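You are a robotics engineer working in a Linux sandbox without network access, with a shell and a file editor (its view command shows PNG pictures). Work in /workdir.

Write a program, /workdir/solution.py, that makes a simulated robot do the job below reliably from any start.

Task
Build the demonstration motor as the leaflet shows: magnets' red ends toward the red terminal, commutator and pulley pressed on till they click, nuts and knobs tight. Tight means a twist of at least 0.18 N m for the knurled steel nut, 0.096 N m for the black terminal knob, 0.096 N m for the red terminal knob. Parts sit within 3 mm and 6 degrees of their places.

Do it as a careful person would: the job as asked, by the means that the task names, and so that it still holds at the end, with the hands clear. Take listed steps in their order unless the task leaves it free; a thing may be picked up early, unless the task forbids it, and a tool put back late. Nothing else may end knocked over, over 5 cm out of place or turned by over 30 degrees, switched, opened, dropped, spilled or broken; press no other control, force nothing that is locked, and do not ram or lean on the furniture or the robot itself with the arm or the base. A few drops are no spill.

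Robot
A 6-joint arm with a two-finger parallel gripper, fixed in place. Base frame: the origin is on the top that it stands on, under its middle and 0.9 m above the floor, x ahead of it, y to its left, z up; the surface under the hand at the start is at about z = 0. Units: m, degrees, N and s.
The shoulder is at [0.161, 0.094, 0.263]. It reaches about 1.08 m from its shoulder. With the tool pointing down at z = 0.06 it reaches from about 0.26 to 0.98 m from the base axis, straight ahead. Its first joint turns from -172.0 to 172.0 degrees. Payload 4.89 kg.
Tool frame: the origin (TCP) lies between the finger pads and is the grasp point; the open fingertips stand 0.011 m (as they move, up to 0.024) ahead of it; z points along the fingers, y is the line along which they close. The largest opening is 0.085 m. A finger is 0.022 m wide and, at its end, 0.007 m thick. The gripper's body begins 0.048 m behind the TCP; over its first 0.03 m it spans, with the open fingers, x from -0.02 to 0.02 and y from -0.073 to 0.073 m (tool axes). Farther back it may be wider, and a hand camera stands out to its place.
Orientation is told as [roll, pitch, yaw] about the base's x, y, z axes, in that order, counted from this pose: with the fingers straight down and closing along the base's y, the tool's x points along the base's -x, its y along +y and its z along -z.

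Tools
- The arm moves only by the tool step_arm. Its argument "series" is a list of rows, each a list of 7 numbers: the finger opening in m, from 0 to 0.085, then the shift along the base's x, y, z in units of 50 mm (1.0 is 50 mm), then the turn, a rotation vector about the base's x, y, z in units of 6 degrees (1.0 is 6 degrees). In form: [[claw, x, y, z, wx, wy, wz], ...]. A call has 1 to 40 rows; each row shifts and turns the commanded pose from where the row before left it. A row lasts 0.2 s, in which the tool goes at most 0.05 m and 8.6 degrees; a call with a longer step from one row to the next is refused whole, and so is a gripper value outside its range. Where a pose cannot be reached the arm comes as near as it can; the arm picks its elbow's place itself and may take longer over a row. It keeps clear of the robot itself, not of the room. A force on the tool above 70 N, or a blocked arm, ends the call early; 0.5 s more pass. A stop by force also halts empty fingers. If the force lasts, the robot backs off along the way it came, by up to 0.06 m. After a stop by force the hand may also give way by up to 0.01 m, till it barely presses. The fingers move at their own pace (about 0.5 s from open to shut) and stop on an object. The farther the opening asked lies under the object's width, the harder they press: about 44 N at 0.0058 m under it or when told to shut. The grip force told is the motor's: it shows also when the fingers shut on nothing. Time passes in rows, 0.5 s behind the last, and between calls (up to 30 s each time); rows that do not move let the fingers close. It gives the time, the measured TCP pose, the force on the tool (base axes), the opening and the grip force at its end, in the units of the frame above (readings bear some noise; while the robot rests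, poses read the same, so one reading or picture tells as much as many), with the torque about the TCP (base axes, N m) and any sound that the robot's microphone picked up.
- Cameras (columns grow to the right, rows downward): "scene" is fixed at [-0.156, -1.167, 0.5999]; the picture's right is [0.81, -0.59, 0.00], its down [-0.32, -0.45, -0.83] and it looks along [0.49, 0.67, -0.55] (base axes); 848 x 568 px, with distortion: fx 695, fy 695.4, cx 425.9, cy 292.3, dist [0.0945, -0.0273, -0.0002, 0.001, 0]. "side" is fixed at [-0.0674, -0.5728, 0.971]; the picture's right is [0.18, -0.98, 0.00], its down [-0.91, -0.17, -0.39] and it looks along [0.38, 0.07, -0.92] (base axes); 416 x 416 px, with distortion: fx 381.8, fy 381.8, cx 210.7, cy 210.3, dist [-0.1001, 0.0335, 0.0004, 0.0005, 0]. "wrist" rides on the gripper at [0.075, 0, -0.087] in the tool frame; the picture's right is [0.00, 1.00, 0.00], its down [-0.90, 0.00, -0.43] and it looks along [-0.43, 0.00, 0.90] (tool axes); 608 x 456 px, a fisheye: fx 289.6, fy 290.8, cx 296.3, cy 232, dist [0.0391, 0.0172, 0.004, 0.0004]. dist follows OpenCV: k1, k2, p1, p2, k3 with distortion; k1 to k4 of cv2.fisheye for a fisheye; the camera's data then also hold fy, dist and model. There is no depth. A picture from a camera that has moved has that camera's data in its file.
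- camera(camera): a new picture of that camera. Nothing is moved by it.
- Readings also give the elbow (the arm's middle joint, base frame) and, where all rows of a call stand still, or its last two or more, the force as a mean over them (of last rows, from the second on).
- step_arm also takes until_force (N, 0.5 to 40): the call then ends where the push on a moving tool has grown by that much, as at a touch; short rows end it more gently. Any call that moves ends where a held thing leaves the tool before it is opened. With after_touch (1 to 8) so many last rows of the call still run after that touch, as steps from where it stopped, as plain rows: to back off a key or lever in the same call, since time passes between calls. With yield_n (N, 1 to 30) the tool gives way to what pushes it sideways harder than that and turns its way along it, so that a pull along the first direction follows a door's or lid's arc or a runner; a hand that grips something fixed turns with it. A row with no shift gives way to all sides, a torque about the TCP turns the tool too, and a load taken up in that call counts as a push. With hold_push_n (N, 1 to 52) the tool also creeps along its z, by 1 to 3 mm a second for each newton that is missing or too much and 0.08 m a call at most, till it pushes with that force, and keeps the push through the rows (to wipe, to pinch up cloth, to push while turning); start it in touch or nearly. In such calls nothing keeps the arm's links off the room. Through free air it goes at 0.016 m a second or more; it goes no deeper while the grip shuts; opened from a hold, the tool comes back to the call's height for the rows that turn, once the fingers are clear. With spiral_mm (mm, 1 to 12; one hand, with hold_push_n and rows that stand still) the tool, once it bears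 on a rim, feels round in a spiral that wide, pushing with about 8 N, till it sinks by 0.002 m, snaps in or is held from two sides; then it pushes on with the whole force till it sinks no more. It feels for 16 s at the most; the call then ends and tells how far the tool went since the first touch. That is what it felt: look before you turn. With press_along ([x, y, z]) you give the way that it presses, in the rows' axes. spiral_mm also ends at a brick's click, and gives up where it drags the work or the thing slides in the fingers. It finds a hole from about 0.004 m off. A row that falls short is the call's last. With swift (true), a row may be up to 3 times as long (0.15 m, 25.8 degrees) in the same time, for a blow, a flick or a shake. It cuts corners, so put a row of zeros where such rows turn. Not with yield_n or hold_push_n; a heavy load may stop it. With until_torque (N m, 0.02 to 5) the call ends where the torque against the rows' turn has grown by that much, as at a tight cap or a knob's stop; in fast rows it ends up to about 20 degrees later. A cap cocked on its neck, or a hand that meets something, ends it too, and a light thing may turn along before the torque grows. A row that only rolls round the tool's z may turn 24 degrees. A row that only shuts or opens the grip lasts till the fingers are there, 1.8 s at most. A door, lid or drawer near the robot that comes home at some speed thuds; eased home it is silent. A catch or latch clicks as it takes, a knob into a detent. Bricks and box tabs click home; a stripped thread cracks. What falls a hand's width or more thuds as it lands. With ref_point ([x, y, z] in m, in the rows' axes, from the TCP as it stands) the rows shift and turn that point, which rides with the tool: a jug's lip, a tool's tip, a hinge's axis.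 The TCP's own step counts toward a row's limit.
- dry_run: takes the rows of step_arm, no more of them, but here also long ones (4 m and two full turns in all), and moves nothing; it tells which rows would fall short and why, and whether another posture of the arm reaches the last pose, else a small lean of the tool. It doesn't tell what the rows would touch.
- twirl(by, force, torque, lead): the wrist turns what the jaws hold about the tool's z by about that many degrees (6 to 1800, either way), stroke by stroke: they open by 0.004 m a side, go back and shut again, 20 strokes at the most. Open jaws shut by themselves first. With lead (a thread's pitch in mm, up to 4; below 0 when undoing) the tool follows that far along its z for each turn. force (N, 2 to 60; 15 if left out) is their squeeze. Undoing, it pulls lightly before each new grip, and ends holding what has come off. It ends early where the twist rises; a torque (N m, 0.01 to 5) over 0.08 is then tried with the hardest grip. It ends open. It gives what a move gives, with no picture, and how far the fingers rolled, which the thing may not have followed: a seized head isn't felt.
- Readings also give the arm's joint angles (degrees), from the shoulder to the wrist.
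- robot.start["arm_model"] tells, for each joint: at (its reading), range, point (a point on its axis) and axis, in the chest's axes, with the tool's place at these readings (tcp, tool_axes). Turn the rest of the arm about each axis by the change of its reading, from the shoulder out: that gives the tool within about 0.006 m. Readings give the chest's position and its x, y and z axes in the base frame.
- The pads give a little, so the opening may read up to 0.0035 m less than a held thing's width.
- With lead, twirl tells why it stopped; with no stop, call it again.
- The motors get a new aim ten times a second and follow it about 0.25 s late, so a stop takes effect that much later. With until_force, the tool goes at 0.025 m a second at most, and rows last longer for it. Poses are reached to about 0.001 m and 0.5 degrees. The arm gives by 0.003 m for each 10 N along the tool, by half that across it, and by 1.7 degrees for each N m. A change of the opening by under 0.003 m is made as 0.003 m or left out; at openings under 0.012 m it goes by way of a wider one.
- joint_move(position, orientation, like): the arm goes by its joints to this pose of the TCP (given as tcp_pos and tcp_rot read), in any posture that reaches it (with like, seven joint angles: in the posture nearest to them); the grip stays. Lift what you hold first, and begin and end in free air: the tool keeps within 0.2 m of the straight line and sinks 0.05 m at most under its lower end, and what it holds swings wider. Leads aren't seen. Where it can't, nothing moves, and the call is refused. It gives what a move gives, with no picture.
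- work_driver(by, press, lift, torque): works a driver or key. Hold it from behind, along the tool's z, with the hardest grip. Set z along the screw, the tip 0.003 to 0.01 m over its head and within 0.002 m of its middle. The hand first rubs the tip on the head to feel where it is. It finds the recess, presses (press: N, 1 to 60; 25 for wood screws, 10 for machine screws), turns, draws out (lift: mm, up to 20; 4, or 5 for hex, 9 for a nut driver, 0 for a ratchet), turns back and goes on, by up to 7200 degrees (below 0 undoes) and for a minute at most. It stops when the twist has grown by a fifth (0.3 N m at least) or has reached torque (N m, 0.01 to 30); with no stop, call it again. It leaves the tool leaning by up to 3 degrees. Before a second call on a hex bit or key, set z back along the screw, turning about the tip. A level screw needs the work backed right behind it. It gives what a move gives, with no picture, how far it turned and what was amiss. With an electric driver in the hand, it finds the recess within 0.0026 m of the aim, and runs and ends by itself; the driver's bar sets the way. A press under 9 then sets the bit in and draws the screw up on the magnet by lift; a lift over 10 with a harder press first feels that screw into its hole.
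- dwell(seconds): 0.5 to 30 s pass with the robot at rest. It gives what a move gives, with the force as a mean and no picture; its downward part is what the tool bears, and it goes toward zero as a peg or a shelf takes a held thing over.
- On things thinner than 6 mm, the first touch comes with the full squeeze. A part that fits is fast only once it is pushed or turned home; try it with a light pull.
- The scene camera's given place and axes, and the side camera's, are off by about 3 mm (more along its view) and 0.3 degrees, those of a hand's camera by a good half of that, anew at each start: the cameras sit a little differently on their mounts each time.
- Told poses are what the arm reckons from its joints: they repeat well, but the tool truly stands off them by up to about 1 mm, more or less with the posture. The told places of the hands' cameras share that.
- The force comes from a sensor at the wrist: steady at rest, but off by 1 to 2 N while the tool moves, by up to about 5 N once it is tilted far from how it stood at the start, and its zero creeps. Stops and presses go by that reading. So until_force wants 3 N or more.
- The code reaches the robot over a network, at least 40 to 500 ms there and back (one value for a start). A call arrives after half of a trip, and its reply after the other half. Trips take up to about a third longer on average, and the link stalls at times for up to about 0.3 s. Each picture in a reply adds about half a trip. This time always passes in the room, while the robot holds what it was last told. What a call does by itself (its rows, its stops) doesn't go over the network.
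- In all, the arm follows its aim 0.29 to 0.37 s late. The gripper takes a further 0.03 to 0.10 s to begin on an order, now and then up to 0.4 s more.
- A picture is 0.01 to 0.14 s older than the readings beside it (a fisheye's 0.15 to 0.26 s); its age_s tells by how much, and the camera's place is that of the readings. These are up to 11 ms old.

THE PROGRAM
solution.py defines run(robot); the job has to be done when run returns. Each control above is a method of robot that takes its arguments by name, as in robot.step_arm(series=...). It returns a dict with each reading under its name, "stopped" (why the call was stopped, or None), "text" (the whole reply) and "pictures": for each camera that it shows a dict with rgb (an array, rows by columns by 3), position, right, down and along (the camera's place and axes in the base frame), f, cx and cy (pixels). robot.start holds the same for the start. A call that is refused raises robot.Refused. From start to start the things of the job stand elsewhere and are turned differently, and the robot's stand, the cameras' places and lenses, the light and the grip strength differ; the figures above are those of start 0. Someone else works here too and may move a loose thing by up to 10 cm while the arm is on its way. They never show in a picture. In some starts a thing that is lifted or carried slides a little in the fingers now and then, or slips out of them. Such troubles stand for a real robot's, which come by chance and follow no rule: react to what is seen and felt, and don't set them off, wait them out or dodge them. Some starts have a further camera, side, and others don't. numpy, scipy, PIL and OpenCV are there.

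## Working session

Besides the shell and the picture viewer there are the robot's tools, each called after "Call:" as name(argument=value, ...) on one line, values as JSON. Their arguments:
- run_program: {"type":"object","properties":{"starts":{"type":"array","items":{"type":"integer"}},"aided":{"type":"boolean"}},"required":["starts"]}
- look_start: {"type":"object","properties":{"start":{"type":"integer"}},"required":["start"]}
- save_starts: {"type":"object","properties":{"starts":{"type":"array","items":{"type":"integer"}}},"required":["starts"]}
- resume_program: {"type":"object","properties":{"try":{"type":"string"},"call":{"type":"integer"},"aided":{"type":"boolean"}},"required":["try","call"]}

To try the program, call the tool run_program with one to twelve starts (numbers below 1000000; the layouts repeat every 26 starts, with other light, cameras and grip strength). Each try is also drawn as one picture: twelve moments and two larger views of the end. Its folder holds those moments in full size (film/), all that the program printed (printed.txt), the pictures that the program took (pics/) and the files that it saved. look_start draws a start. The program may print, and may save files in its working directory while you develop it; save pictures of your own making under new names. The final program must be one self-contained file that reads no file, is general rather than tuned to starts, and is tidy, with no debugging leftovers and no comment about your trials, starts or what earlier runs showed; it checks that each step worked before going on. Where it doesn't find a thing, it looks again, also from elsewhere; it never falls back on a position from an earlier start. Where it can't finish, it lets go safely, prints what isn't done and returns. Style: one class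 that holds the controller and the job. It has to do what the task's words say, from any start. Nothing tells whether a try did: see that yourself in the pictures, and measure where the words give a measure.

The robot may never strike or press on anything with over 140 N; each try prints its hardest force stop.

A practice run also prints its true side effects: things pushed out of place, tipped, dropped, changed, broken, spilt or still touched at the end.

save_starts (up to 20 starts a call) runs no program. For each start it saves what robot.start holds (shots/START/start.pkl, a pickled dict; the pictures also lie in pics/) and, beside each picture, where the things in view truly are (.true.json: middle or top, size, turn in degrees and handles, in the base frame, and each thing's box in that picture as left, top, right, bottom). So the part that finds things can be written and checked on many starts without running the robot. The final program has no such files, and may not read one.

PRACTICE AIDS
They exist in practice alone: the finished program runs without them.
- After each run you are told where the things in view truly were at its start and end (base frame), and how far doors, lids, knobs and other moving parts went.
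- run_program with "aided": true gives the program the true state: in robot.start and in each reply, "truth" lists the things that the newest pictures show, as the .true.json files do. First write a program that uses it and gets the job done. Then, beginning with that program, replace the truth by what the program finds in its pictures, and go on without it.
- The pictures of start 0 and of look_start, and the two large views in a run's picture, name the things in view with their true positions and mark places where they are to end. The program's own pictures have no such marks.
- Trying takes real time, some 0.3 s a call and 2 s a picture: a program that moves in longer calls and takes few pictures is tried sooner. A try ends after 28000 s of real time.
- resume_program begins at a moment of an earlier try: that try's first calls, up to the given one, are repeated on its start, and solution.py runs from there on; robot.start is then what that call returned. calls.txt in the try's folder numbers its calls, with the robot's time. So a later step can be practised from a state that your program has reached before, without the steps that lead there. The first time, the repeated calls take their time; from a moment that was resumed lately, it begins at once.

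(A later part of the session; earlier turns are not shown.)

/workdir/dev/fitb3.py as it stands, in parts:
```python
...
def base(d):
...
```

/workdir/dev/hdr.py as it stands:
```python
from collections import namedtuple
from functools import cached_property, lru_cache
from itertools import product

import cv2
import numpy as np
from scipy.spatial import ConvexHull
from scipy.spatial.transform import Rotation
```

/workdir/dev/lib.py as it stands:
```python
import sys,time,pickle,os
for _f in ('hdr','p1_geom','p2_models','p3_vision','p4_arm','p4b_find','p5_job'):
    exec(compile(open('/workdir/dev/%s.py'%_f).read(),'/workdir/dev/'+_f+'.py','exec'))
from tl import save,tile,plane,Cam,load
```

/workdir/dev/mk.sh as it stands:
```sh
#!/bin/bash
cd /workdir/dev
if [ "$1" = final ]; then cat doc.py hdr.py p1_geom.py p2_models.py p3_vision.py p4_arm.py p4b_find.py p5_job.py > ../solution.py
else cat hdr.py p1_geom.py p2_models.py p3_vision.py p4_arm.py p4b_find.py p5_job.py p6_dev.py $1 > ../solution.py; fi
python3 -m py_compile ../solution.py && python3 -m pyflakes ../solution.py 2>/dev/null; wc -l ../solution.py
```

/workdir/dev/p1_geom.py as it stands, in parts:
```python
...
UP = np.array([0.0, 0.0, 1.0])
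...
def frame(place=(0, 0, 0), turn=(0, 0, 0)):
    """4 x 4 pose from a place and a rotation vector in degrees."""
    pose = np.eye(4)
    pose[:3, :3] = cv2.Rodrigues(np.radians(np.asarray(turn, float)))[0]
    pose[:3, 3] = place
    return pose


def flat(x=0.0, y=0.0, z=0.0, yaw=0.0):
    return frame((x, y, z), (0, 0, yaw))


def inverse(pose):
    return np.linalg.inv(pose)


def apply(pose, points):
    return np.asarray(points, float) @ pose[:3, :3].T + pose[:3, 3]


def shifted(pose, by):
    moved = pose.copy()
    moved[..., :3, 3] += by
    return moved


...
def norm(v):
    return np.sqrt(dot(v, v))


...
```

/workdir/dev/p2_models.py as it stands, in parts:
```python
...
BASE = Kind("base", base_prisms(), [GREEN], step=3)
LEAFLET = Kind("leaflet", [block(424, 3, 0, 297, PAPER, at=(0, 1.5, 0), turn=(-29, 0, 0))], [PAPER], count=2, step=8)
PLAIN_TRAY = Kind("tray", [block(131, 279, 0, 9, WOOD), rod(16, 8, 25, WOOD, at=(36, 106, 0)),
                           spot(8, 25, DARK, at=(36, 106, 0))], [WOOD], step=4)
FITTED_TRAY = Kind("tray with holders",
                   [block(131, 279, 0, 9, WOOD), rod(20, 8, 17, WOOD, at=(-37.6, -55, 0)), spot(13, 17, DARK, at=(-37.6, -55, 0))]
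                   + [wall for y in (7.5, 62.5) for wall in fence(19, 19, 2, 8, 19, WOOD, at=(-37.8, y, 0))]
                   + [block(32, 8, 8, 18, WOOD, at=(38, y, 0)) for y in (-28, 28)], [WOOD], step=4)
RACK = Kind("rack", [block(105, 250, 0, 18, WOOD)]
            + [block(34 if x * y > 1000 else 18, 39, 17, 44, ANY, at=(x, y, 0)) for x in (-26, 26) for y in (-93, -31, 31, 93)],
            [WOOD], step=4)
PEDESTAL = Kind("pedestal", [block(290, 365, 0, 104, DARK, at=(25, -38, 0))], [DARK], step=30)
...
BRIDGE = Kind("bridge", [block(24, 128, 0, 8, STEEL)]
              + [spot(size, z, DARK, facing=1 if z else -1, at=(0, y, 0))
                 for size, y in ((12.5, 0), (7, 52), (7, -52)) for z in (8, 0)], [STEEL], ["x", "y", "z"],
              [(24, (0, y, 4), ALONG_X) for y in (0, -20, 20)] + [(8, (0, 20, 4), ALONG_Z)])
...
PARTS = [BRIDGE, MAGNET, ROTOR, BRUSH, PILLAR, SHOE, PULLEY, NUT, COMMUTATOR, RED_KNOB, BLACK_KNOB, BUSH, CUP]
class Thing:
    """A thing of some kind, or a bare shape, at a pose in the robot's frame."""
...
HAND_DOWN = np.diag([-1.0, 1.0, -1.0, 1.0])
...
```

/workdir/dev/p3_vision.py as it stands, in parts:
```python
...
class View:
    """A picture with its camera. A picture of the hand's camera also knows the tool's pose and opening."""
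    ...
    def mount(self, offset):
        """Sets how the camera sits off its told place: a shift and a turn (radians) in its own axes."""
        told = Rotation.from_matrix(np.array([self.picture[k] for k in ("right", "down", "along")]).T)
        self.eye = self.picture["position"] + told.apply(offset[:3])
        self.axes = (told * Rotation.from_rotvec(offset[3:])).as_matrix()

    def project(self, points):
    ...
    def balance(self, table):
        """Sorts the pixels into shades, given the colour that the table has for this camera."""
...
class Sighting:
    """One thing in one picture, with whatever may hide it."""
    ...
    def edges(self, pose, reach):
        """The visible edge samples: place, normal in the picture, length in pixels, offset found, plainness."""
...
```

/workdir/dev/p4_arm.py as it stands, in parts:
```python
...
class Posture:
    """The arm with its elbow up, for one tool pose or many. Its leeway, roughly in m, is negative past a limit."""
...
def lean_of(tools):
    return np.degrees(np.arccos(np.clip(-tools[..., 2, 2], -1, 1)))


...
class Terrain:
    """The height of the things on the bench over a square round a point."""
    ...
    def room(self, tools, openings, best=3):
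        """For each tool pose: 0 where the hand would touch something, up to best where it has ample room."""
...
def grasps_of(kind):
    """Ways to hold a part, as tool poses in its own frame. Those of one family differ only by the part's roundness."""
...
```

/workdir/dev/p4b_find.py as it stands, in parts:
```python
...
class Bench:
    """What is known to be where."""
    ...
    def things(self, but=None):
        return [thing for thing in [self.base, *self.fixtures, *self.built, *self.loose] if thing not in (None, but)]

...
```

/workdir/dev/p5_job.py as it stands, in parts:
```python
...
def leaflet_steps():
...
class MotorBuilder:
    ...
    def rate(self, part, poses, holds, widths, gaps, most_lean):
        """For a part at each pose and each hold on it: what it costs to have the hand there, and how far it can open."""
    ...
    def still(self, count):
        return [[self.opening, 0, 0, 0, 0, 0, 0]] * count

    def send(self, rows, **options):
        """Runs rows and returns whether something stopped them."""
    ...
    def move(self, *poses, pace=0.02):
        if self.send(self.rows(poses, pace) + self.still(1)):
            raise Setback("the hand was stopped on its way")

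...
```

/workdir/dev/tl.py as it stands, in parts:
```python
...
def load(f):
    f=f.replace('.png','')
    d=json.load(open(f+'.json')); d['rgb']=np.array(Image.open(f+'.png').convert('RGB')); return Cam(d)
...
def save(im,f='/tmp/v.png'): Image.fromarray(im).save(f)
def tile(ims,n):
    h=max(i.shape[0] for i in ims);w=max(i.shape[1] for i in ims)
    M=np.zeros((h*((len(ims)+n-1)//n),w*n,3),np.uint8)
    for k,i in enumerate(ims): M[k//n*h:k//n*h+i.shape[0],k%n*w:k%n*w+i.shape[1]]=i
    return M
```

View /workdir/runs/024_start3/film.png

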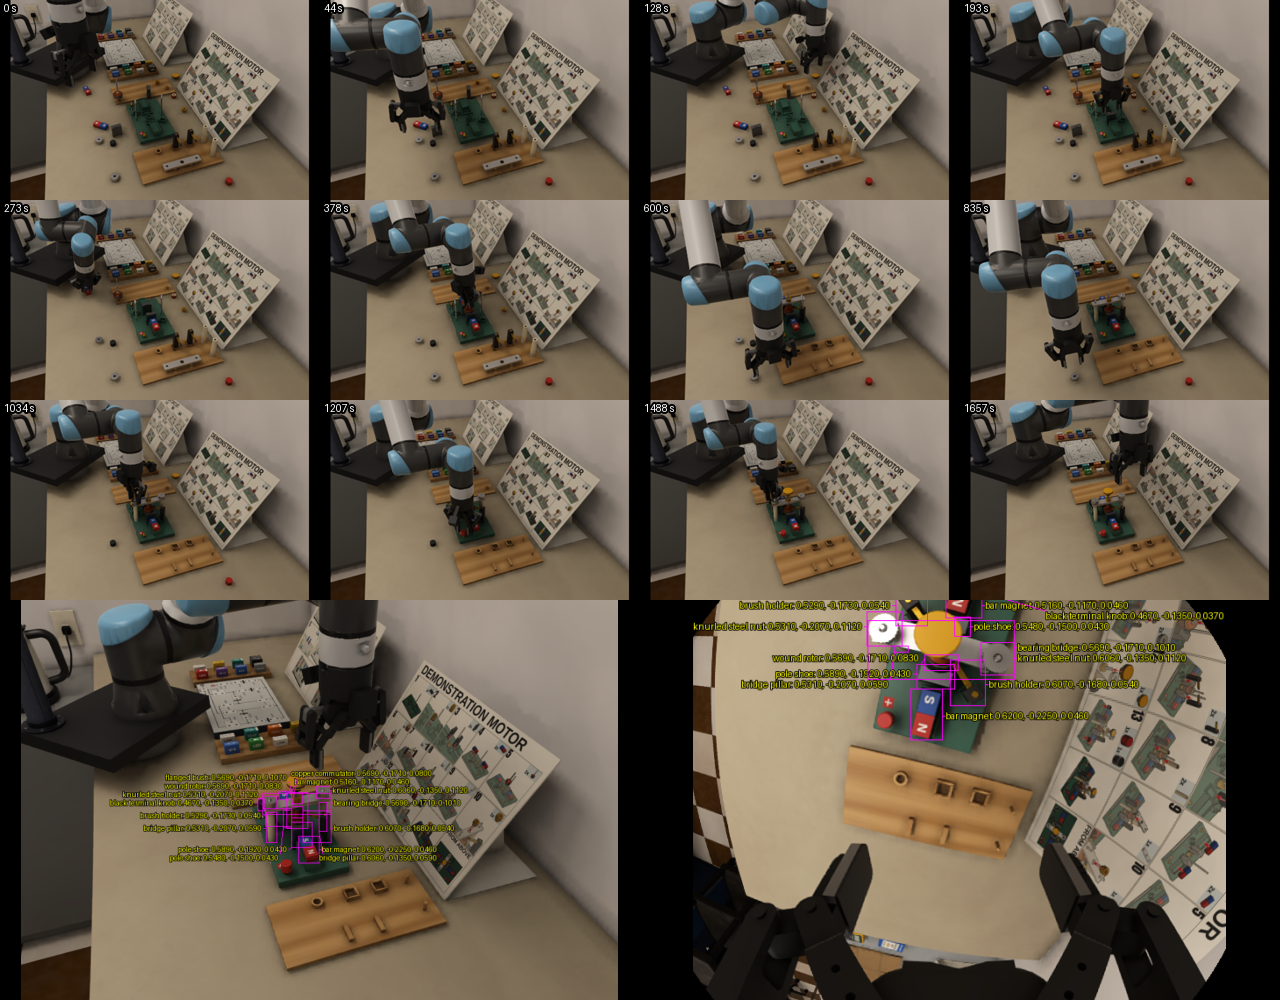

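```bash
cd /workdir/runs; sed -n '313,331p;525,545p;570,583p;660,677p;695,706p;748,759p' 024_start3/log.txt | cut -c1-235
```

```text
   pic 79 insert/thread/look
   follow snug 0.24 slid [0. 0. 0.] [0. 0. 0.]
   base True [ 0.3  0.2 -0.1] -0.05 like 0.63
   rotor top [  0.4  -0.2 142.1]
  #201 t372 insert/thread/move  n7 tcp [  1.7  -3.3 174.2] part [  0.3  -0.3 146.7] F[-0.3 -0.1  0.8] Tz0.00 w21.1 j7 69
  #202 t373 insert/thread/feel {'until_force': 4} n3 tcp [  1.6  -3.4 163.4] part [  0.3  -0.1 135.9] F[-0.2 -0.1  1. ] Tz0.00 w21.1 j7 69
  #203 t374 insert/thread/move  n2 tcp [  1.7  -3.3 163.3] part [  0.2  -0.3 135.8] F[0.1 0.  1.1] Tz0.00 w21.1 j7 69
  #204 t378 insert/lower/feel {'until_force': 5} n15 tcp [  2.   -2.9 100.5] part [ 0.6  0.  73. ] F[-0.3  0.2  2.9] Tz0.01 w21.1 j7 69 stopped in row 15: touch
   pic 80 insert/lower/look
   follow snug 0.42 slid [0. 0. 0.] [0. 0. 0.]
  #206 t380 _run_code/insert/finish {'hold_push_n': 28} n8 tcp [ 3.1 -2.9 95.6] part [ 1.7  0.1 68.1] F[-2.1  0.6 21.6] Tz0.02 w20.7 j7 69 heard: snap
  #207 t381 release/ease_off/move  n2 tcp [ 2.5 -3.  95.7] part [ 1.1 -0.  68.2] F[-0.7 -0.6 11.5] Tz0.03 w20.7 j7 69
  #208 t383 _run_code/release/set_fingers  n2 tcp [ 2.7 -3.1 95.8] F[ 0.2 -0.1  1. ] Tz0.03 w30.0 j7 69
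  #209 t385 _run_code/release/move  n3 tcp [  3.9  -6.6 126.8] F[-0.2  0.   0.2] Tz-0.02 w30.0 j7 68
   pic 81 _run_code/stands/look
   base True [ 0.2 -0.1  0.2] 0.05 like 0.67
   rotor top [  0.7   0.8 142. ]
   confirms commutator True 1 0.57 [-0.2 -0.9  1.8] at [ 0.5  0.1 68.2]
== t385 [649 s real, cpu 81] commutator: done
   pic 128 _run_code/pick/look
  #341 t617 _run_code/pick/feel {'until_force': 6} n14 tcp [  48.7 -205.3   26.8] F[ 0.4 -0.6  0.4] Tz0.02 w37.7 j7 3
  #342 t619 _run_code/pick/set_fingers  n2 tcp [  48.8 -205.3   26.8] F[ 0.4 -0.6  0.5] Tz0.03 w25.9 j7 3
   pic 129 _run_code/pick/look
  #344 t623 _run_code/insert/travel  n16 tcp [  0.8  51.4 181.3] part [ -0.1  52.  154.7] F[ 0.3 -0.3 -0.5] Tz0.01 w25.9 j7 -2
   pic 130 insert/take_aim/look
   follow snug 0.25 slid [0. 0. 0.] [0. 0. 0.]
   base True [-0.1  1.   0.1] 0.05 like 0.66
  #346 t624 _run_code/insert/move  n2 tcp [  0.8  51.2 181.3] part [ -0.2  51.8 154.7] F[ 0.2 -0.5 -0.7] Tz0.01 w25.9 j7 -3
  #347 t626 _run_code/insert/feel {'until_force': 8} n5 tcp [  1.1  51.5 160.6] part [  0.   51.9 134. ] F[ 0.  -0.2 -0.1] Tz0.02 w25.9 j7 -2
   pic 131 insert/take_aim/look
   follow snug 0.23 slid [0. 0. 0.] [0. 0. 0.]
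   base True [-0.   0.3 -0. ] 0.00 like 0.70
  #349 t628 insert/approach/move  n2 tcp [  1.3  51.6 154.4] part [  0.5  52.  127.8] F[ 0.2 -0.7  0.1] Tz0.02 w25.9 j7 -2
  #350 t630 insert/lower/feel {'until_force': 5} n6 tcp [  1.1  51.  137.8] part [  0.4  51.4 111.2] F[ 0.4 -0.8  0.8] Tz0.01 w25.9 j7 -2 stopped in row 6: touch
   pic 132 insert/lower/look
   follow snug 0.36 slid [0. 0. 0.] [0. 0. 0.]
  #352 t631 _run_code/release/set_fingers  n2 tcp [  1.5  51.9 137.8] F[ 0.3 -0.7  0.3] Tz0.04 w34.0 j7 -3
  #353 t633 _run_code/release/move  n3 tcp [  0.4  52.3 173. ] F[ 0.4 -0.6 -0.4] Tz0.00 w34.0 j7 -2
   pic 133 _run_code/stands/look
   base True [-0.1 -0.4  0.2] 0.03 like 0.68
  #377 t779 _run_module_as_main/_run_code/screw_down {'by': 160, 'force': 15, 'torque': 0.27, 'lead': 1.0} n0 tcp [ -0.4  51.8 136.8] F[ 0.6 -0.4 -0.1] Tz0.02 w38.1 j7 78 fingers rolled: 160.0 strokes: 2
  #378 t784 _run_code/screw_down/move  n21 tcp [ -0.4  51.8 137. ] F[ 0.4 -0.3  0. ] Tz0.00 w35.2 j7 -82
  #379 t792 _run_module_as_main/_run_code/screw_down {'by': 160, 'force': 15, 'torque': 0.27, 'lead': 1.0} n0 tcp [ -0.1  51.4 136.8] F[ 0.6 -0.7 -0.2] Tz0.04 w38.9 j7 78 fingers rolled: 160.0 strokes: 2
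  #380 t798 _run_code/screw_down/move  n22 tcp [ -0.1  51.3 137. ] F[ 0.6 -0.4  0.1] Tz0.02 w35.5 j7 -82
  #381 t806 _run_module_as_main/_run_code/screw_down {'by': 160, 'force': 15, 'torque': 0.27, 'lead': 1.0} n0 tcp [ -0.4  52.  136.4] F[ 0.5 -0.4  0.3] Tz0.03 w38.1 j7 78 fingers rolled: 160.0 strokes: 2
  #382 t811 _run_code/screw_down/move  n22 tcp [ -0.4  52.  135.7] F[ 0.6 -0.5 -0.1] Tz0.03 w34.8 j7 -82
  #383 t829 _run_module_as_main/_run_code/screw_down {'by': 160, 'force': 15, 'torque': 0.27, 'lead': 1.0} n0 tcp [ -0.2  51.8 135.9] F[ 1.  -0.3 -0.5] Tz0.02 w38.9 j7 16 fingers rolled: 133.0 strokes: 3 stopped: the twist at the wrist
  #384 t830 _run_code/screw_down/move  n3 tcp [ -0.1  51.5 171.4] F[ 0.8 -0.3 -0.2] Tz0.01 w34.8 j7 16
   pic 134 _run_code/screw_down/look
   base True [ 0.2  1.  -0.1] 0.29 like 0.74
   pic 135 screw_down/stands/look
   base True [-0.   0.1  0.1] -0.05 like 0.73
   confirms knurled nut True 1 0.56 [-0.2  0.1 -0.1] at [ -0.4  51.8 106.7]
== t830 [1506 s real, cpu 109] first nut: done
   pic 148 insert/thread/look
   follow snug 0.39 slid [0. 0. 0.] [0. 0. 0.]
   base True [-0.2 -0.3 -0. ] -0.05 like 0.62
   rotor top [  0.7   0.1 142. ]
  #449 t1079 insert/thread/move  n7 tcp [  0.   -0.8 174.8] part [  1.    0.3 146.6] F[ 0.6 -0.2  0.1] Tz0.01 w35.9 j7 2
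  #450 t1080 insert/thread/feel {'until_force': 4} n3 tcp [ -0.8  -0.6 164.6] part [  0.4   0.3 136.4] F[0.6 0.  0.1] Tz0.02 w35.9 j7 2
  #451 t1081 insert/thread/move  n2 tcp [ -0.9  -1.5 164.6] part [  0.1  -0.4 136.4] F[0.8 0.  0.2] Tz0.02 w35.9 j7 2
  #452 t1082 insert/lower/feel {'until_force': 5} n3 tcp [ -0.8  -1.8 160.6] part [  0.1  -0.8 132.4] F[ 0.5 -0.8  1.8] Tz0.05 w35.9 j7 2 stopped in row 3: touch
   pic 149 insert/lower/look
   follow snug 0.62 slid [ 1.   0.2 -0.9] [ 0.  -3.4  0. ]
  #454 t1085 _run_code/insert/finish {'hold_push_n': 28} n8 tcp [  0.4  -1.3 158.2] part [  1.1  -0.1 130.9] F[-0.3 -0.3 22.9] Tz0.02 w35.9 j7 2 heard: snap
  #455 t1086 release/ease_off/move  n2 tcp [  0.   -1.5 158.3] part [  0.7  -0.6 131. ] F[-0.3 -1.2 12.5] Tz0.03 w35.9 j7 2
  #456 t1088 _run_code/release/set_fingers  n2 tcp [  0.3  -1.5 158.4] F[ 0.5 -0.   0.3] Tz0.02 w44.0 j7 2
  #457 t1089 _run_code/release/move  n3 tcp [ -2.7  -1.  188.6] F[ 1.  -0.2 -0.5] Tz0.00 w44.0 j7 2
   pic 150 _run_code/stands/look
   base True [0.2 0.2 0.1] 0.05 like 0.62
   confirms pulley True 1 0.65 [-0.8  0.9  1.8] at [  0.7  -0.6 131. ]
== t1089 [2001 s real, cpu 115] pulley: done
   pic 155 insert/lower/look
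   follow snug 0.70 slid [-0.9 -0.2 -1.4] [ 0.  -0.5 -0. ]
  #472 t1114 insert/lower/spiral {'hold_push_n': 10, 'spiral_mm': 4} n3 tcp [ 93.1 -49.5  62.4] part [ 96.3 -47.6  35.1] F[0.2 1.3 6.8] Tz0.00 w20.0 j7 -5 the tool went since the first touch: [-0.0009, 0.0005, 0.0001] stopped in row 3:
  #473 t1115 spiral/ease_off/move  n2 tcp [ 93.4 -49.5  63.8] part [ 96.6 -47.6  36.5] F[ 1.3  0.2 -0.4] Tz0.00 w20.0 j7 -5
  #474 t1116 insert/lower/feel {'until_force': 5} n3 tcp [ 93.6 -49.7  62.2] part [ 96.8 -47.8  34.9] F[1.1 0.2 0.6] Tz0.01 w20.0 j7 -5 stopped in row 3: touch
   pic 156 insert/lower/look
   follow snug 0.69 slid [0.7 0.3 1.8] [ 0.1  0.5 -0. ]
  #476 t1118 _run_code/release/set_fingers  n2 tcp [ 93.6 -49.7  62.1] F[1.  0.3 0.2] Tz0.00 w28.1 j7 -5
  #477 t1119 _run_code/release/move  n3 tcp [ 88.3 -51.4  96.9] F[ 1.   0.4 -0.5] Tz-0.02 w28.1 j7 -5
   pic 157 _run_code/stands/look
   base True [-0.1  0.1 -0.2] -0.06 like 0.66
   confirms red knob True 1 0.81 [ 0.1 -0.4  0.4] at [ 96.3 -47.6  33.1]
  #519 t1351 _run_module_as_main/_run_code/screw_down {'by': 105, 'force': 15, 'torque': 0.14400000000000002, 'lead': 1.0} n0 tcp [ 97.5 -48.5  62.1] F[ 0.5  0.5 -0. ] Tz0.01 w30.7 j7 -34 fingers rolled: 105.0 strokes: 2
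  #520 t1355 _run_code/screw_down/move  n15 tcp [ 96.1 -48.6  61.5] F[0.4 0.1 0.6] Tz0.00 w30.7 j7 -139
  #521 t1362 _run_module_as_main/_run_code/screw_down {'by': 105, 'force': 15, 'torque': 0.14400000000000002, 'lead': 1.0} n0 tcp [ 97.4 -48.4  61.2] F[0.2 0.3 0.2] Tz0.00 w30.7 j7 -34 fingers rolled: 105.0 strokes: 2
  #522 t1366 _run_code/screw_down/move  n15 tcp [ 95.5 -48.3  60.9] F[0.7 0.3 0.3] Tz0.03 w30.7 j7 -139
  #523 t1377 _run_module_as_main/_run_code/screw_down {'by': 105, 'force': 15, 'torque': 0.14400000000000002, 'lead': 1.0} n0 tcp [ 95.5 -48.1  61. ] F[0.2 0.4 0.1] Tz0.00 w30.0 j7 -133 fingers rolled: 1.0 strokes: 2 stopped: the twist
  #524 t1379 _run_code/screw_down/move  n3 tcp [ 95.1 -48.1  96.6] F[ 0.4  0.5 -0.2] Tz-0.01 w30.0 j7 -133
   pic 158 _run_code/screw_down/look
   base True [ 1.5  0.3 -0.1] -0.76 like 0.50
   pic 159 screw_down/stands/look
   base True [ 0.1 -0.1 -0. ] 0.02 like 0.49
   confirms red knob True 1 0.85 [-0.   0.   0.3] at [ 96.  -48.1  27.7]
== t1379 [2610 s real, cpu 118] red knob: done
```

```bash
cd /workdir/dev; ls ../runs/024_start3/pics | head -8; cat > rl.py <<'EOF'
from lib import *
import glob,json
from PIL import Image
np.set_printoptions(precision=2,suppress=True,linewidth=200)
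KN={k.name:k for k in PARTS+[BASE,LEAFLET,PLAIN_TRAY,FITTED_TRAY,RACK,PEDESTAL]}
class Run:
    def __init__(s,name):
        s.d=glob.glob('/workdir/runs/*'+name)[-1] if not os.path.isdir('/workdir/runs/'+name) else '/workdir/runs/'+name
        s.S={p['n']:p for p in pickle.load(open(s.d+'/states.pkl','rb'))}; s.files=sorted(glob.glob(s.d+'/pics/*wrist*.png'),key=lambda f:int(os.path.basename(f).split('_')[0]))
        s.off=len(s.files)-max(s.S)
    def view(s,n):
        p=s.S[n]; v=View(dict(p['meta'],rgb=np.array(Image.open(s.files[n-1+s.off]).convert('RGB'))),p['tool'],p['width']); v.mount(p['mount']); v.balance(p['table']); return v
    def bench(s,n):
        b=Bench(); b.fixtures=[]; T=[Thing(KN[k] if k else MotorBuilder.UNSEEN,P) for k,P in s.S[n]['things']]
        for t in T:
            if t.kind is BASE: b.base=t
            elif t.kind in PARTS: (b.built if any(st.kind is t.kind and norm((t.middle-Thing(t.kind,b.base.pose@st.pose).middle)[:2])<.008 for st in leaflet_steps()) else b.loose).append(t)
            else: b.fixtures.append(t)
        return b
    def held(s,n):
        h=s.S[n]['held']; return h and Thing(KN[h[0]],h[1])
    def M(s,n):
        class R: pass
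        r=R(); T=s.S[n]['tool']; r.start=dict(tcp_pos=T[:3,3],tcp_rot=Rotation.from_matrix((T@HAND_DOWN)[:3,:3]).as_euler('xyz',degrees=True),width=s.S[n]['width'],time=0); M=MotorBuilder(r); M.bench=s.bench(n); M.mount=s.S[n]['mount']; M.table=s.S[n]['table']; return M
    def show(s,n,around=None,size=None,z=1.5):
        v=s.view(n); b=s.bench(n); T=[t for t in b.things() if t.kind and t.kind is not PEDESTAL]+[s.held(n)]*bool(s.held(n))
        if around is None: lo=np.zeros(2); dim=tuple(int(k) for k in v.size*z)
        else: lo=v.project(around)-size/z/2; dim=(size,size)
        im=cv2.warpAffine((255*(v.picture['rgb']/255.)**.75).astype(np.uint8),np.array([[z,0,-lo[0]*z],[0,z,-lo[1]*z]]),dim,flags=cv2.INTER_CUBIC)
        for t in T:
            e=Sighting(t,v,[o for o in T if o is not t],held=True).edges(t.pose,2)
            for p in ((v.project(e[0])-lo)*z if e else []):
                if abs(p).max()<3000: cv2.circle(im,tuple(int(q*16) for q in p),8,(255,0,255),-1,cv2.LINE_AA,4)
        cv2.putText(im,str(n),(4,16),0,.55,(255,255,0),2); return im
EOF
cat > t1.py <<'EOF'
from rl import *
R=Run('024_start3'); print(R.off,R.S[50]['meta'])
for n in range(40,62):
    p=R.S[n]; print(n,p['who'][-2],(apply(inverse(p['tool']),p['meta']['position'])*1000), (p['tool'][:3,:3].T@p['meta']['along']*1000).round(0), (p['tool'][:3,:3].T@p['meta']['right']*1000).round(0))
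EOF
python3 t1.py; sed -n '60,68p' ../runs/024_start3/log.txt | cut -c1-200; grep -n -B3 -A3 "hand has no room" ../runs/024_start2/log.txt | cut -c1-200; grep -n "plan bridge" ../runs/024_start4/log.txt | head -4;  grep -n "plan commutator\|rotor top" ../runs/024_start0/log.txt | head -4
```

```text
000_scene.json
000_scene.png
000_side.json
000_side.png
000_wrist.json
000_wrist.png
003_wrist.json
003_wrist.png
1 {'position': array([ 0.57, -0.17,  0.21]), 'right': array([0.71, 0.7 , 0.01]), 'down': array([ 0.63, -0.64,  0.43]), 'along': array([ 0.31, -0.3 , -0.9 ]), 'f': 289.6, 'cx': 296.3, 'cy': 232.0, 'fy': 290.8, 'dist': array([0.04, 0.02, 0.  , 0.  ]), 'model': 'fisheye', 'age_s': 0.2}
40 stands [ 75.42   0.84 -86.58] [-430.    1.  903.] [   0. 1000.   -1.]
41 pick [ 75.28   0.83 -86.54] [-430.    1.  903.] [  -1. 1000.   -1.]
42 pick [ 75.28   0.83 -86.46] [-430.   -0.  903.] [  -0. 1000.    0.]
43 take_aim [ 75.24   1.06 -86.63] [-429.    1.  903.] [  -1. 1000.   -1.]
44 take_aim [ 75.45   0.99 -86.73] [-429.    0.  903.] [  -1. 1000.   -1.]
45 lower [ 75.24   0.92 -86.73] [-429.    1.  903.] [  -1. 1000.   -1.]
46 lower [ 75.42   0.82 -86.33] [-429.    0.  903.] [  -0. 1000.   -0.]
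47 stands [ 75.34   1.17 -86.62] [-429.    0.  903.] [  -0. 1000.   -0.]
48 pick [ 75.46  -1.04 -86.47] [-431.   -1.  902.] [   0. 1000.    1.]
49 pick [ 75.62  -0.87 -86.63] [-430.   -0.  903.] [  -0. 1000.    0.]
50 take_aim [ 75.31   1.13 -86.49] [-430.   -0.  903.] [  -1. 1000.   -0.]
51 take_aim [ 75.24   0.67 -86.39] [-429.    1.  903.] [   1. 1000.   -1.]
52 lower [ 75.74   0.93 -86.47] [-431.    1.  903.] [   0. 1000.   -1.]
53 lower [ 75.34   0.65 -86.53] [-431.   -0.  903.] [  -1. 1000.   -0.]
54 stands [ 75.55   1.01 -86.72] [-430.   -0.  903.] [  -1. 1000.   -0.]
55 pick [ 74.94   1.12 -86.66] [-430.    0.  903.] [  -0. 1000.   -0.]
56 pick [ 74.9    1.06 -86.85] [-428.    0.  904.] [  -0. 1000.   -0.]
57 set_down [ 75.13   1.06 -86.75] [-429.   -0.  903.] [   0. 1000.    0.]
58 look_at [ 75.63   0.59 -86.37] [-430.   -1.  903.] [  -1. 1000.    1.]
59 look_at [ 75.89   0.37 -86.54] [-431.    0.  903.] [  -0. 1000.   -1.]
60 look_at [ 75.87   0.77 -86.77] [-429.    0.  903.] [  -1. 1000.   -1.]
61 look_at [ 75.64   0.92 -86.63] [-429.   -1.  903.] [  -0. 1000.    1.]
   mount [-1.3 -1.2 -0.5 -4.7 -0.2  1.8] table [204.2 184.4 149.7] base [ 570.9 -170.7    0. ] -45.0 [('pedestal', array([-524.3, -283.1,    0. ])), ('tray', array([-212. ,   35.1,    0. ])), ('tray w
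   plan bearing cup [-233.   114.1   19.7] tilt 0 cost 1.7 w18 gap 12 lean 0/0 leeway 0.143 cpu 1.1
  #31 t96 _run_code/pick/travel  n8 tcp [-234.1  114.4  108.3] F[0.4 0.2 0.3] Tz0.02 w30.0 j7 -3
   pic 16 _run_code/pick/look
  #33 t100 _run_code/pick/feel {'until_force': 6} n14 tcp [-232.4  114.    43.5] F[ 0.  -0.4  1. ] Tz0.01 w30.0 j7 -3
  #34 t101 _run_code/pick/set_fingers  n2 tcp [-232.4  114.    43.5] F[-0.1 -0.2  0.9] Tz0.01 w0.0 j7 -3
  #35 t102 _run_code/pick/set_fingers  n2 tcp [-232.4  114.    43.5] F[-0.1 -0.3  0.8] Tz0.02 w30.0 j7 -3
  #36 t105 pick/abandon/feel {'until_force': 15} n8 tcp [-232.7  113.9   78.6] F[ 0.2  0.  -0.3] Tz-0.01 w30.0 j7 -3
== t105 [189 s real, cpu 46] taking the bearing cup: the fingers didn't close on it as they should
217-   pic 53 insert/take_aim/look
218-   follow snug 0.66 slid [ 0.4 -0.1 -1. ] [ 0.   1.7 -0.1]
219-   base True [-0.2 -0.1  0. ] 0.18 like 0.61
220:== t270 [449 s real, cpu 52] as the bar magnet is held, the hand has no room at its place
221-  #136 t275 _run_code/set_down/travel  n16 tcp [  19.4 -249.5   50.1] part [  20.7 -250.3   20.4] F[ 0.6 -1.2 -0.5] Tz0.02 w22.1 j7 3
222-   pic 54 _run_code/set_down/look
223-   follow snug 0.51 slid [0. 0. 0.] [0. 0. 0.]
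437:   plan bridge [252.6  48.9  22.5] tilt 0 None cpu 1.1
438:   plan bridge [252.6  48.9  22.5] tilt 0 None cpu 0.2
439:   plan bridge [252.6  48.9  22.5] tilt 0 None cpu 0.2
440:   plan bridge [252.6  48.9  22.5] tilt 0 None cpu 0.2
288:   rotor top [  0.1  -0.2 142.1]
302:   plan commutator [-289.5   96.8    8.8] tilt 0 None cpu 0.5
303:   plan commutator [-289.5   96.8    8.8] tilt 0 cost 8.3 w22 gap 12 lean 22/22 leeway 0.045 cpu 0.5
328:   plan commutator [ -38.2 -271.2    7.8] tilt 0 None cpu 0.5
```

```bash
cd /workdir/dev; cat > x1.py <<'EOF'
def run(robot):
    M = MotorBuilder(robot); f = lambda r: np.r_[np.array(r["tcp_pos"]) * 1000, r["tcp_rot"]] if "tcp_pos" in r else list(r)
    for d in ((0, .05, 0), (0, -.05, 0), (0, -.001, 0), (0, .001, 0), (.03, 0, 0), (-.03, 0, 0), (0, 0, -.03), (0, 0, .03)):
        g = shifted(M.tool, d); M.move(g); a = f(M.reading); c = robot.camera(camera="wrist"); cam = apply(inverse(M.tool), c["pictures"]["wrist"]["position"]) * 1000
        M.send(M.still(1)); b = f(M.reading); c2 = robot.camera(camera="wrist"); cam2 = apply(inverse(M.tool), c2["pictures"]["wrist"]["position"]) * 1000; M.send(M.still(3))
        print(d, "err", a[:3] - g[:3, 3] * 1000, "cam", f(c) - a if "tcp_pos" in c else list(c), cam, "still", (b - a)[:3], cam2, "still3", (f(M.reading) - a)[:3])
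EOF
./mk.sh x1.py
```

```text
1963 ../solution.py
```

Call:
run_program(starts=[3])

```text
start 3: the program ran to its end; ended at 30 s after 40 calls; force stops 0; side effects: none; picture: runs/025_start3/film.png
truly, at the start (base frame, m): bearing cup middle [0.486, 0.074, 0.019], turned -23.0 degrees; wound rotor middle [0.393, -0.123, 0.068], turned 174.0 degrees; pole shoe middle [0.492, -0.028, 0.032], turned 31.0 degrees; bar magnet middle [0.219, -0.121, 0.008], turned -36.0 degrees; brush holder middle [0.776, -0.24, 0.043], turned 135.0 degrees; bridge pillar middle [0.803, -0.192, 0.048], turned -45.0 degrees; pole shoe middle [0.498, -0.293, 0.023], turned 139.0 degrees; bar magnet middle [0.417, -0.285, 0.008], turned -177.0 degrees; brush holder middle [0.738, -0.278, 0.043], turned 135.0 degrees; bridge pillar middle [0.85, -0.239, 0.048], turned -45.0 degrees; bearing bridge middle [0.772, -0.324, 0.022], turned -45.0 degrees; flanged bush middle [0.675, -0.053, 0.009], turned -170.0 degrees; copper commutator middle [0.596, 0.021, 0.008], turned 76.0 degrees; knurled steel nut middle [0.6, -0.458, 0.007], turned -106.0 degrees; black terminal knob middle [0.513, -0.341, 0.009], turned 130.0 degrees; knurled steel nut middle [0.459, -0.351, 0.007], turned -112.0 degrees
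truly, at the end (base frame, m): bearing cup middle [0.486, 0.074, 0.019], turned -23.0 degrees; wound rotor middle [0.393, -0.123, 0.068], turned 174.0 degrees; pole shoe middle [0.492, -0.028, 0.032], turned 31.0 degrees; bar magnet middle [0.219, -0.121, 0.008], turned -36.0 degrees; brush holder middle [0.776, -0.24, 0.043], turned 135.0 degrees; bridge pillar middle [0.803, -0.192, 0.048], turned -45.0 degrees; pole shoe middle [0.498, -0.293, 0.023], turned 139.0 degrees; bar magnet middle [0.417, -0.285, 0.008], turned -177.0 degrees; brush holder middle [0.738, -0.278, 0.043], turned 135.0 degrees; bridge pillar middle [0.85, -0.239, 0.048], turned -45.0 degrees; bearing bridge middle [0.772, -0.324, 0.022], turned -45.0 degrees; flanged bush middle [0.675, -0.053, 0.009], turned -170.0 degrees; copper commutator middle [0.596, 0.021, 0.008], turned 76.0 degrees; knurled steel nut middle [0.6, -0.458, 0.007], turned -106.0 degrees; black terminal knob middle [0.513, -0.341, 0.009], turned 130.0 degrees; knurled steel nut middle [0.459, -0.351, 0.007], turned -112.0 degrees
(0, 0.05, 0) err [0.3 0.  0.1] cam ['stopped', 'text', 'taken', 'pictures'] [ 74.9   0.9 -86.6] still [-0.1 -0.1  0. ] [ 74.9   0.8 -86.6] still3 [-0.1 -0.1  0. ]
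(0, -0.05, 0) err [-0.2  0.  -0.6] cam ['stopped', 'text', 'taken', 'pictures'] [ 74.9   0.7 -86.1] still [0.  0.1 0. ] [ 74.8   0.8 -86.1] still3 [0.  0.1 0. ]
(0, -0.001, 0) err [ 0.3 -0.1  0.6] cam ['stopped', 'text', 'taken', 'pictures'] [ 74.7   1.  -86.8] still [0.  0.  0.1] [ 74.7   1.1 -86.7] still3 [0.  0.  0.1]
(0, 0.001, 0) err [-0.7  0.2  0.1] cam ['stopped', 'text', 'taken', 'pictures'] [ 74.5   0.6 -86.6] still [ 0.  -0.1 -0.1] [ 74.6   0.7 -86.6] still3 [ 0.  -0.1 -0.1]
(0.03, 0, 0) err [ 0.4 -0.1 -0.5] cam ['stopped', 'text', 'taken', 'pictures'] [ 74.7   0.8 -86.6] still [-0.1  0.   0.1] [ 74.7   0.8 -86.5] still3 [-0.1  0.   0.1]
(-0.03, 0, 0) err [0.5 0.1 0.2] cam ['stopped', 'text', 'taken', 'pictures'] [ 74.4   0.7 -86.4] still [ 0.1  0.  -0.1] [ 74.4   0.7 -86.4] still3 [ 0.1  0.  -0.1]
(0, 0, -0.03) err [-0.2  0.4 -0.1] cam ['stopped', 'text', 'taken', 'pictures'] [ 74.7   0.9 -86.4] still [-0.1  0.   0. ] [ 74.7   0.9 -86.4] still3 [-0.1  0.   0. ]
(0, 0, 0.03) err [ 0.   0.1 -0.2] cam ['stopped', 'text', 'taken', 'pictures'] [ 74.7   0.9 -86.4] still [0.1 0.  0. ] [ 74.8   0.8 -86.4] still3 [0. 0. 0.]
```

```bash
cd /workdir/dev; cat > t2.py <<'EOF'
from rl import *
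for name in ('024_start0','024_start2','024_start3','024_start4'):
    R=Run(name); A=[];y=[];rot=[]
    for p in R.S.values():
        T=p['tool']; A.append(np.c_[np.eye(3),T[:3,:3].T]); y.append(apply(inverse(T),p['meta']['position'])*1000); rot.append(Rotation.from_matrix(T[:3,:3].T@np.array([p['meta'][k] for k in ('right','down','along')]).T))
    A=np.vstack(A); y=np.concatenate(y); x=np.linalg.lstsq(A,y,rcond=None)[0]; m=Rotation.concatenate(rot).mean(); d=np.array([(m.inv()*r).as_rotvec(degrees=True) for r in rot])
    print(name,x,(y-A@x).reshape(-1,3).std(0),m.as_matrix()[:,2]*1000,d.std(0), np.array2string(R.S[5]['meta']['position'],precision=7), np.array2string(R.S[5]['meta']['along'],precision=7))
EOF
python3 t2.py
```

```text
024_start0 [ 75.09  -0.   -87.26  -0.54   0.26  -0.44] [0.16 0.17 0.17] [-430.05   -0.58  902.81] [0.03 0.04 0.04] [ 0.2655 -0.4756  0.3078] [ 0.1068 -0.4154 -0.9034]
024_start2 [ 75.1   -0.03 -87.35   0.76   0.66  -0.8 ] [0.16 0.16 0.16] [-430.11    1.13  902.78] [0.04 0.04 0.04] [0.2166 0.5298 0.3078] [ 0.2155  0.3699 -0.9037]
024_start3 [ 75.08  -0.04 -87.34   0.51   0.91  -0.8 ] [0.15 0.17 0.22] [-429.84    0.19  902.9 ] [0.04 0.04 0.03] [ 0.5279 -0.1429  0.3085] [ 0.3727 -0.2181 -0.9019]
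024_start4 [ 75.11  -0.   -87.08  -0.03   0.63  -0.25] [0.17 0.16 0.17] [-430.32   -1.34  902.68] [0.04 0.04 0.03] [ 0.2314 -0.6217  0.3072] [-0.001  -0.4289 -0.9033]
```

```bash
cd /workdir/dev; sed -n '69,100p' ../runs/024_start3/log.txt | grep -v "^  #" | cut -c1-150; cat > t3.py <<'EOF'
from rl import *
R=Run('024_start3'); a=R.show(16,z=1.1)
R=Run('024_start4'); n=max(k for k,p in R.S.items() if p['time']<551); b=R.show(n,z=1.1)
save(np.hstack([a,b]))
M=R.M(n); br=[t for t in M.bench.loose if t.kind is BRIDGE][0]; g=grasps_of(BRIDGE); T=br.pose@g.tool; P=Posture(T); lw=np.minimum(P.leeway,Posture(shifted(T@M.BACK_OFF,UP*.03)).leeway)
for i in np.argsort(-lw)[:60:4]: print(lean_of(T[i]).round(),g.width[i],(P.leeway[i]*1000).round(),(lw[i]*1000).round(),P.swing[i].round(),P.roll[i].round())
i=np.flatnonzero(lean_of(T)<1); print(P.leeway[i]*1000,lw[i]*1000)
c,_=M.rate(br,[br.pose],g.tool,g.width,M.PICK_GAPS,70); print(np.isfinite(c).sum())
EOF
python3 t3.py
```

```text
   pic 17 look_round/look_at/look
   pic 18 look_round/look_at/look
   pic 19 look_round/look_at/look
   pic 20 look_round/look_at/look
   base True [-0.2  0.1 -0.5] 0.13 like 0.59
   review ['pole shoe 0.40']
   find_parts missing ['bearing cup'] cpu 1
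   pic 21 look_round/look_at/look
   pic 22 look_round/look_at/look
   pic 23 look_round/look_at/look
   pic 24 look_round/look_at/look
   base True [ 0.2 -0.5 -0.2] -0.08 like 0.66
     guess bearing cup [-222.   46.   20.] tilt 0 score 0.82
   find_parts missing [] cpu 0
   plan bearing cup [-222.1   46.1   20. ] tilt 0 cost 1.7 w18 gap 12 lean 0/0 leeway 0.094 cpu 0.6
   pic 25 _run_code/pick/look
   pic 26 _run_code/pick/look
   pic 27 insert/take_aim/look
   follow snug 0.64 slid [0. 0. 0.] [0. 0. 0.]
   base True [-0.1  0.4  0.9] -0.13 like 0.75Traceback (most recent call last):
  File "/workdir/dev/t3.py", line 5, in <module>
    M=R.M(n); br=[t for t in M.bench.loose if t.kind is BRIDGE][0]; g=grasps_of(BRIDGE); T=br.pose@g.tool; P=Posture(T); lw=np.minimum(P.leeway,Posture(shifted(T@M.BACK_OFF,UP*.03)).leeway)
                 ~~~~~~~~~~~~~~~~~~~~~~~~~~~~~~~~~~~~~~~~~~~~~~^^^
IndexError: list index out of range
```

View /tmp/v.png

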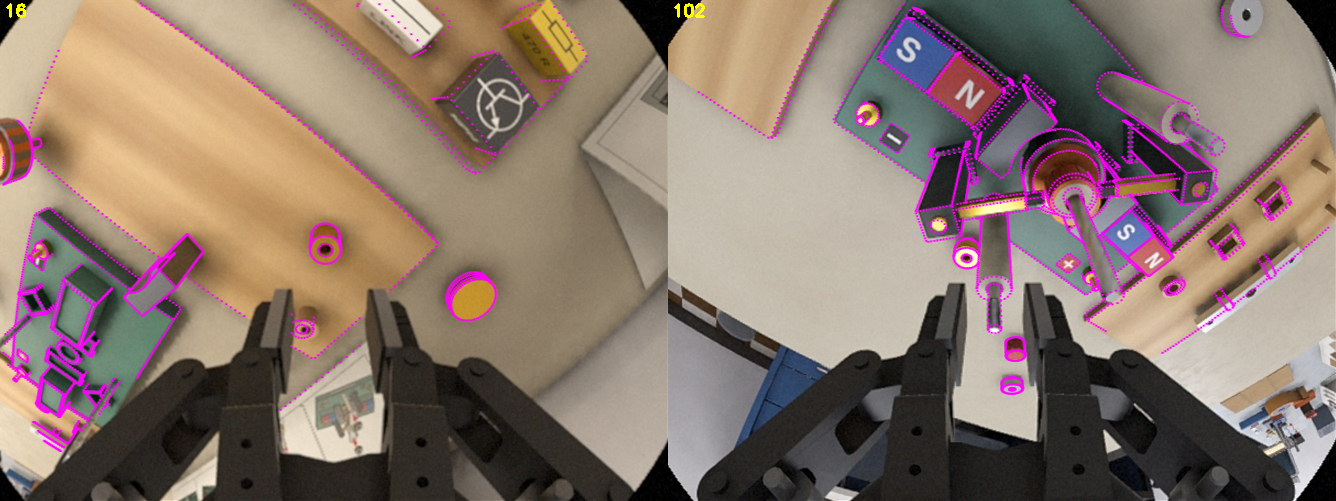

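```bash
cd /workdir/dev; grep -n "bridge" ../runs/024_start4/log.txt | head -12 | cut -c1-150; cat > t3.py <<'EOF'
from rl import *
R=Run('024_start4'); n=100
M=R.M(n); br=[t for t in M.bench.things() if t.kind is BRIDGE][0]; g=grasps_of(BRIDGE); T=br.pose@g.tool; P=Posture(T); lw=np.minimum(P.leeway,Posture(shifted(T@M.BACK_OFF,UP*.03)).leeway)
for i in np.argsort(-lw)[:60:8]: print(lean_of(T[i]).round(),g.width[i],(P.leeway[i]*1000).round(),(lw[i]*1000).round(),P.swing[i].round(),P.roll[i].round())
i=np.flatnonzero(lean_of(T)<1); print(P.leeway[i]*1000,lw[i]*1000)
c,_=M.rate(br,[br.pose],g.tool,g.width,M.PICK_GAPS,70); print(np.isfinite(c).sum())
ter=Terrain(M.bench.things(but=br),br.middle); i=np.flatnonzero((lw>0)&(lean_of(T)<45)); print(lean_of(T[i]).round(),ter.room(T[i],(.024,.036)))
EOF
python3 t3.py
```

```text
31:     guess bridge [252.  49.  22.] tilt 0 score 0.76
437:   plan bridge [252.6  48.9  22.5] tilt 0 None cpu 1.1
438:   plan bridge [252.6  48.9  22.5] tilt 0 None cpu 0.2
439:   plan bridge [252.6  48.9  22.5] tilt 0 None cpu 0.2
440:   plan bridge [252.6  48.9  22.5] tilt 0 None cpu 0.2
441:== t551 [890 s real, cpu 80] the bridge can't be taken where it lies
451:     guess bridge [249.  51.  22.] tilt 0 score 0.80
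453:   plan bridge [248.7  50.6  22.2] tilt 0 None cpu 0.2
454:   plan bridge [248.7  50.6  22.2] tilt 0 None cpu 0.2
455:   plan bridge [248.7  50.6  22.2] tilt 0 None cpu 0.2
456:   plan bridge [248.7  50.6  22.2] tilt 0 None cpu 0.2
457:== t567 [914 s real, cpu 84] the bridge can't be taken where it lies
90.0 0.008 54.0 54.0 -88.0 90.0
90.0 0.008 50.0 50.0 -87.0 -90.0
90.0 0.008 46.0 46.0 -82.0 90.0
90.0 0.008 45.0 45.0 -82.0 -90.0
90.0 0.008 38.0 38.0 -93.0 90.0
90.0 0.008 33.0 33.0 -79.0 90.0
90.0 0.008 23.0 23.0 -95.0 90.0
90.0 0.008 17.0 17.0 -94.0 90.0
[-28.83 -28.78 -28.73 -28.65 -28.83 -28.78 -28.73 -28.65 -25.14 -25.09 -25.04 -24.96 -25.14 -25.09 -25.04 -24.96 -32.93 -32.87 -32.83 -32.75 -32.93 -32.87 -32.83 -32.75] [-33.06 -32.85 -32.65 -32.27 -33.06 -32.85 -32.65 -32.27 -29.38 -29.18 -28.98 -28.59 -29.38 -29.18 -28.98 -28.59 -37.14 -36.93 -36.73 -36.35 -37.14 -36.93 -36.73 -36.35]
0
[] []
```

```bash
cd /workdir/dev; sed -n '442,452p' ../runs/024_start4/log.txt | grep -v "^  #" | cut -c1-100;  cat > t3.py <<'EOF'
from rl import *
R=Run('024_start4'); b=R.bench(106); br=[t for t in b.things() if t.kind is BRIDGE][0]
for k in (103,104,105): R.S[k]['things']=R.S[106]['things']
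save(tile([R.show(k,br.middle,440,1.6) for k in (103,104,105)],3))
import json
for S in range(26):
    for f in glob.glob('/workdir/shots/%d/pics/*scene*.true.json'%S):
        for t in json.load(open(f))['things']:
            if t['name']=='bearing bridge':
                if S==0: print(t)
                P=flat(*t['centre'],t['yaw'])@frame(-BRIDGE.shape.middle); T=P@grasps_of(BRIDGE).tool; ok=lean_of(T)<25; print(S,round(Posture(T[ok]).leeway.max()*1000),end='; ')
EOF
python3 t3.py
```

```text
   pic 103 look_round/look_at/look
   pic 104 look_round/look_at/look
   pic 105 look_round/look_at/look
   pic 106 look_round/look_at/look
   base True [-0.  -1.2  0.2] -1.03 like 0.49
     guess bridge [249.  51.  22.] tilt 0 score 0.80
   find_parts missing [] cpu 1Traceback (most recent call last):
  File "/workdir/dev/t3.py", line 2, in <module>
    R=Run('024_start4'); b=R.bench(106); br=[t for t in b.things() if t.kind is BRIDGE][0]
                                            ~~~~~~~~~~~~~~~~~~~~~~~~~~~~~~~~~~~~~~~~~~~^^^
IndexError: list index out of range
```

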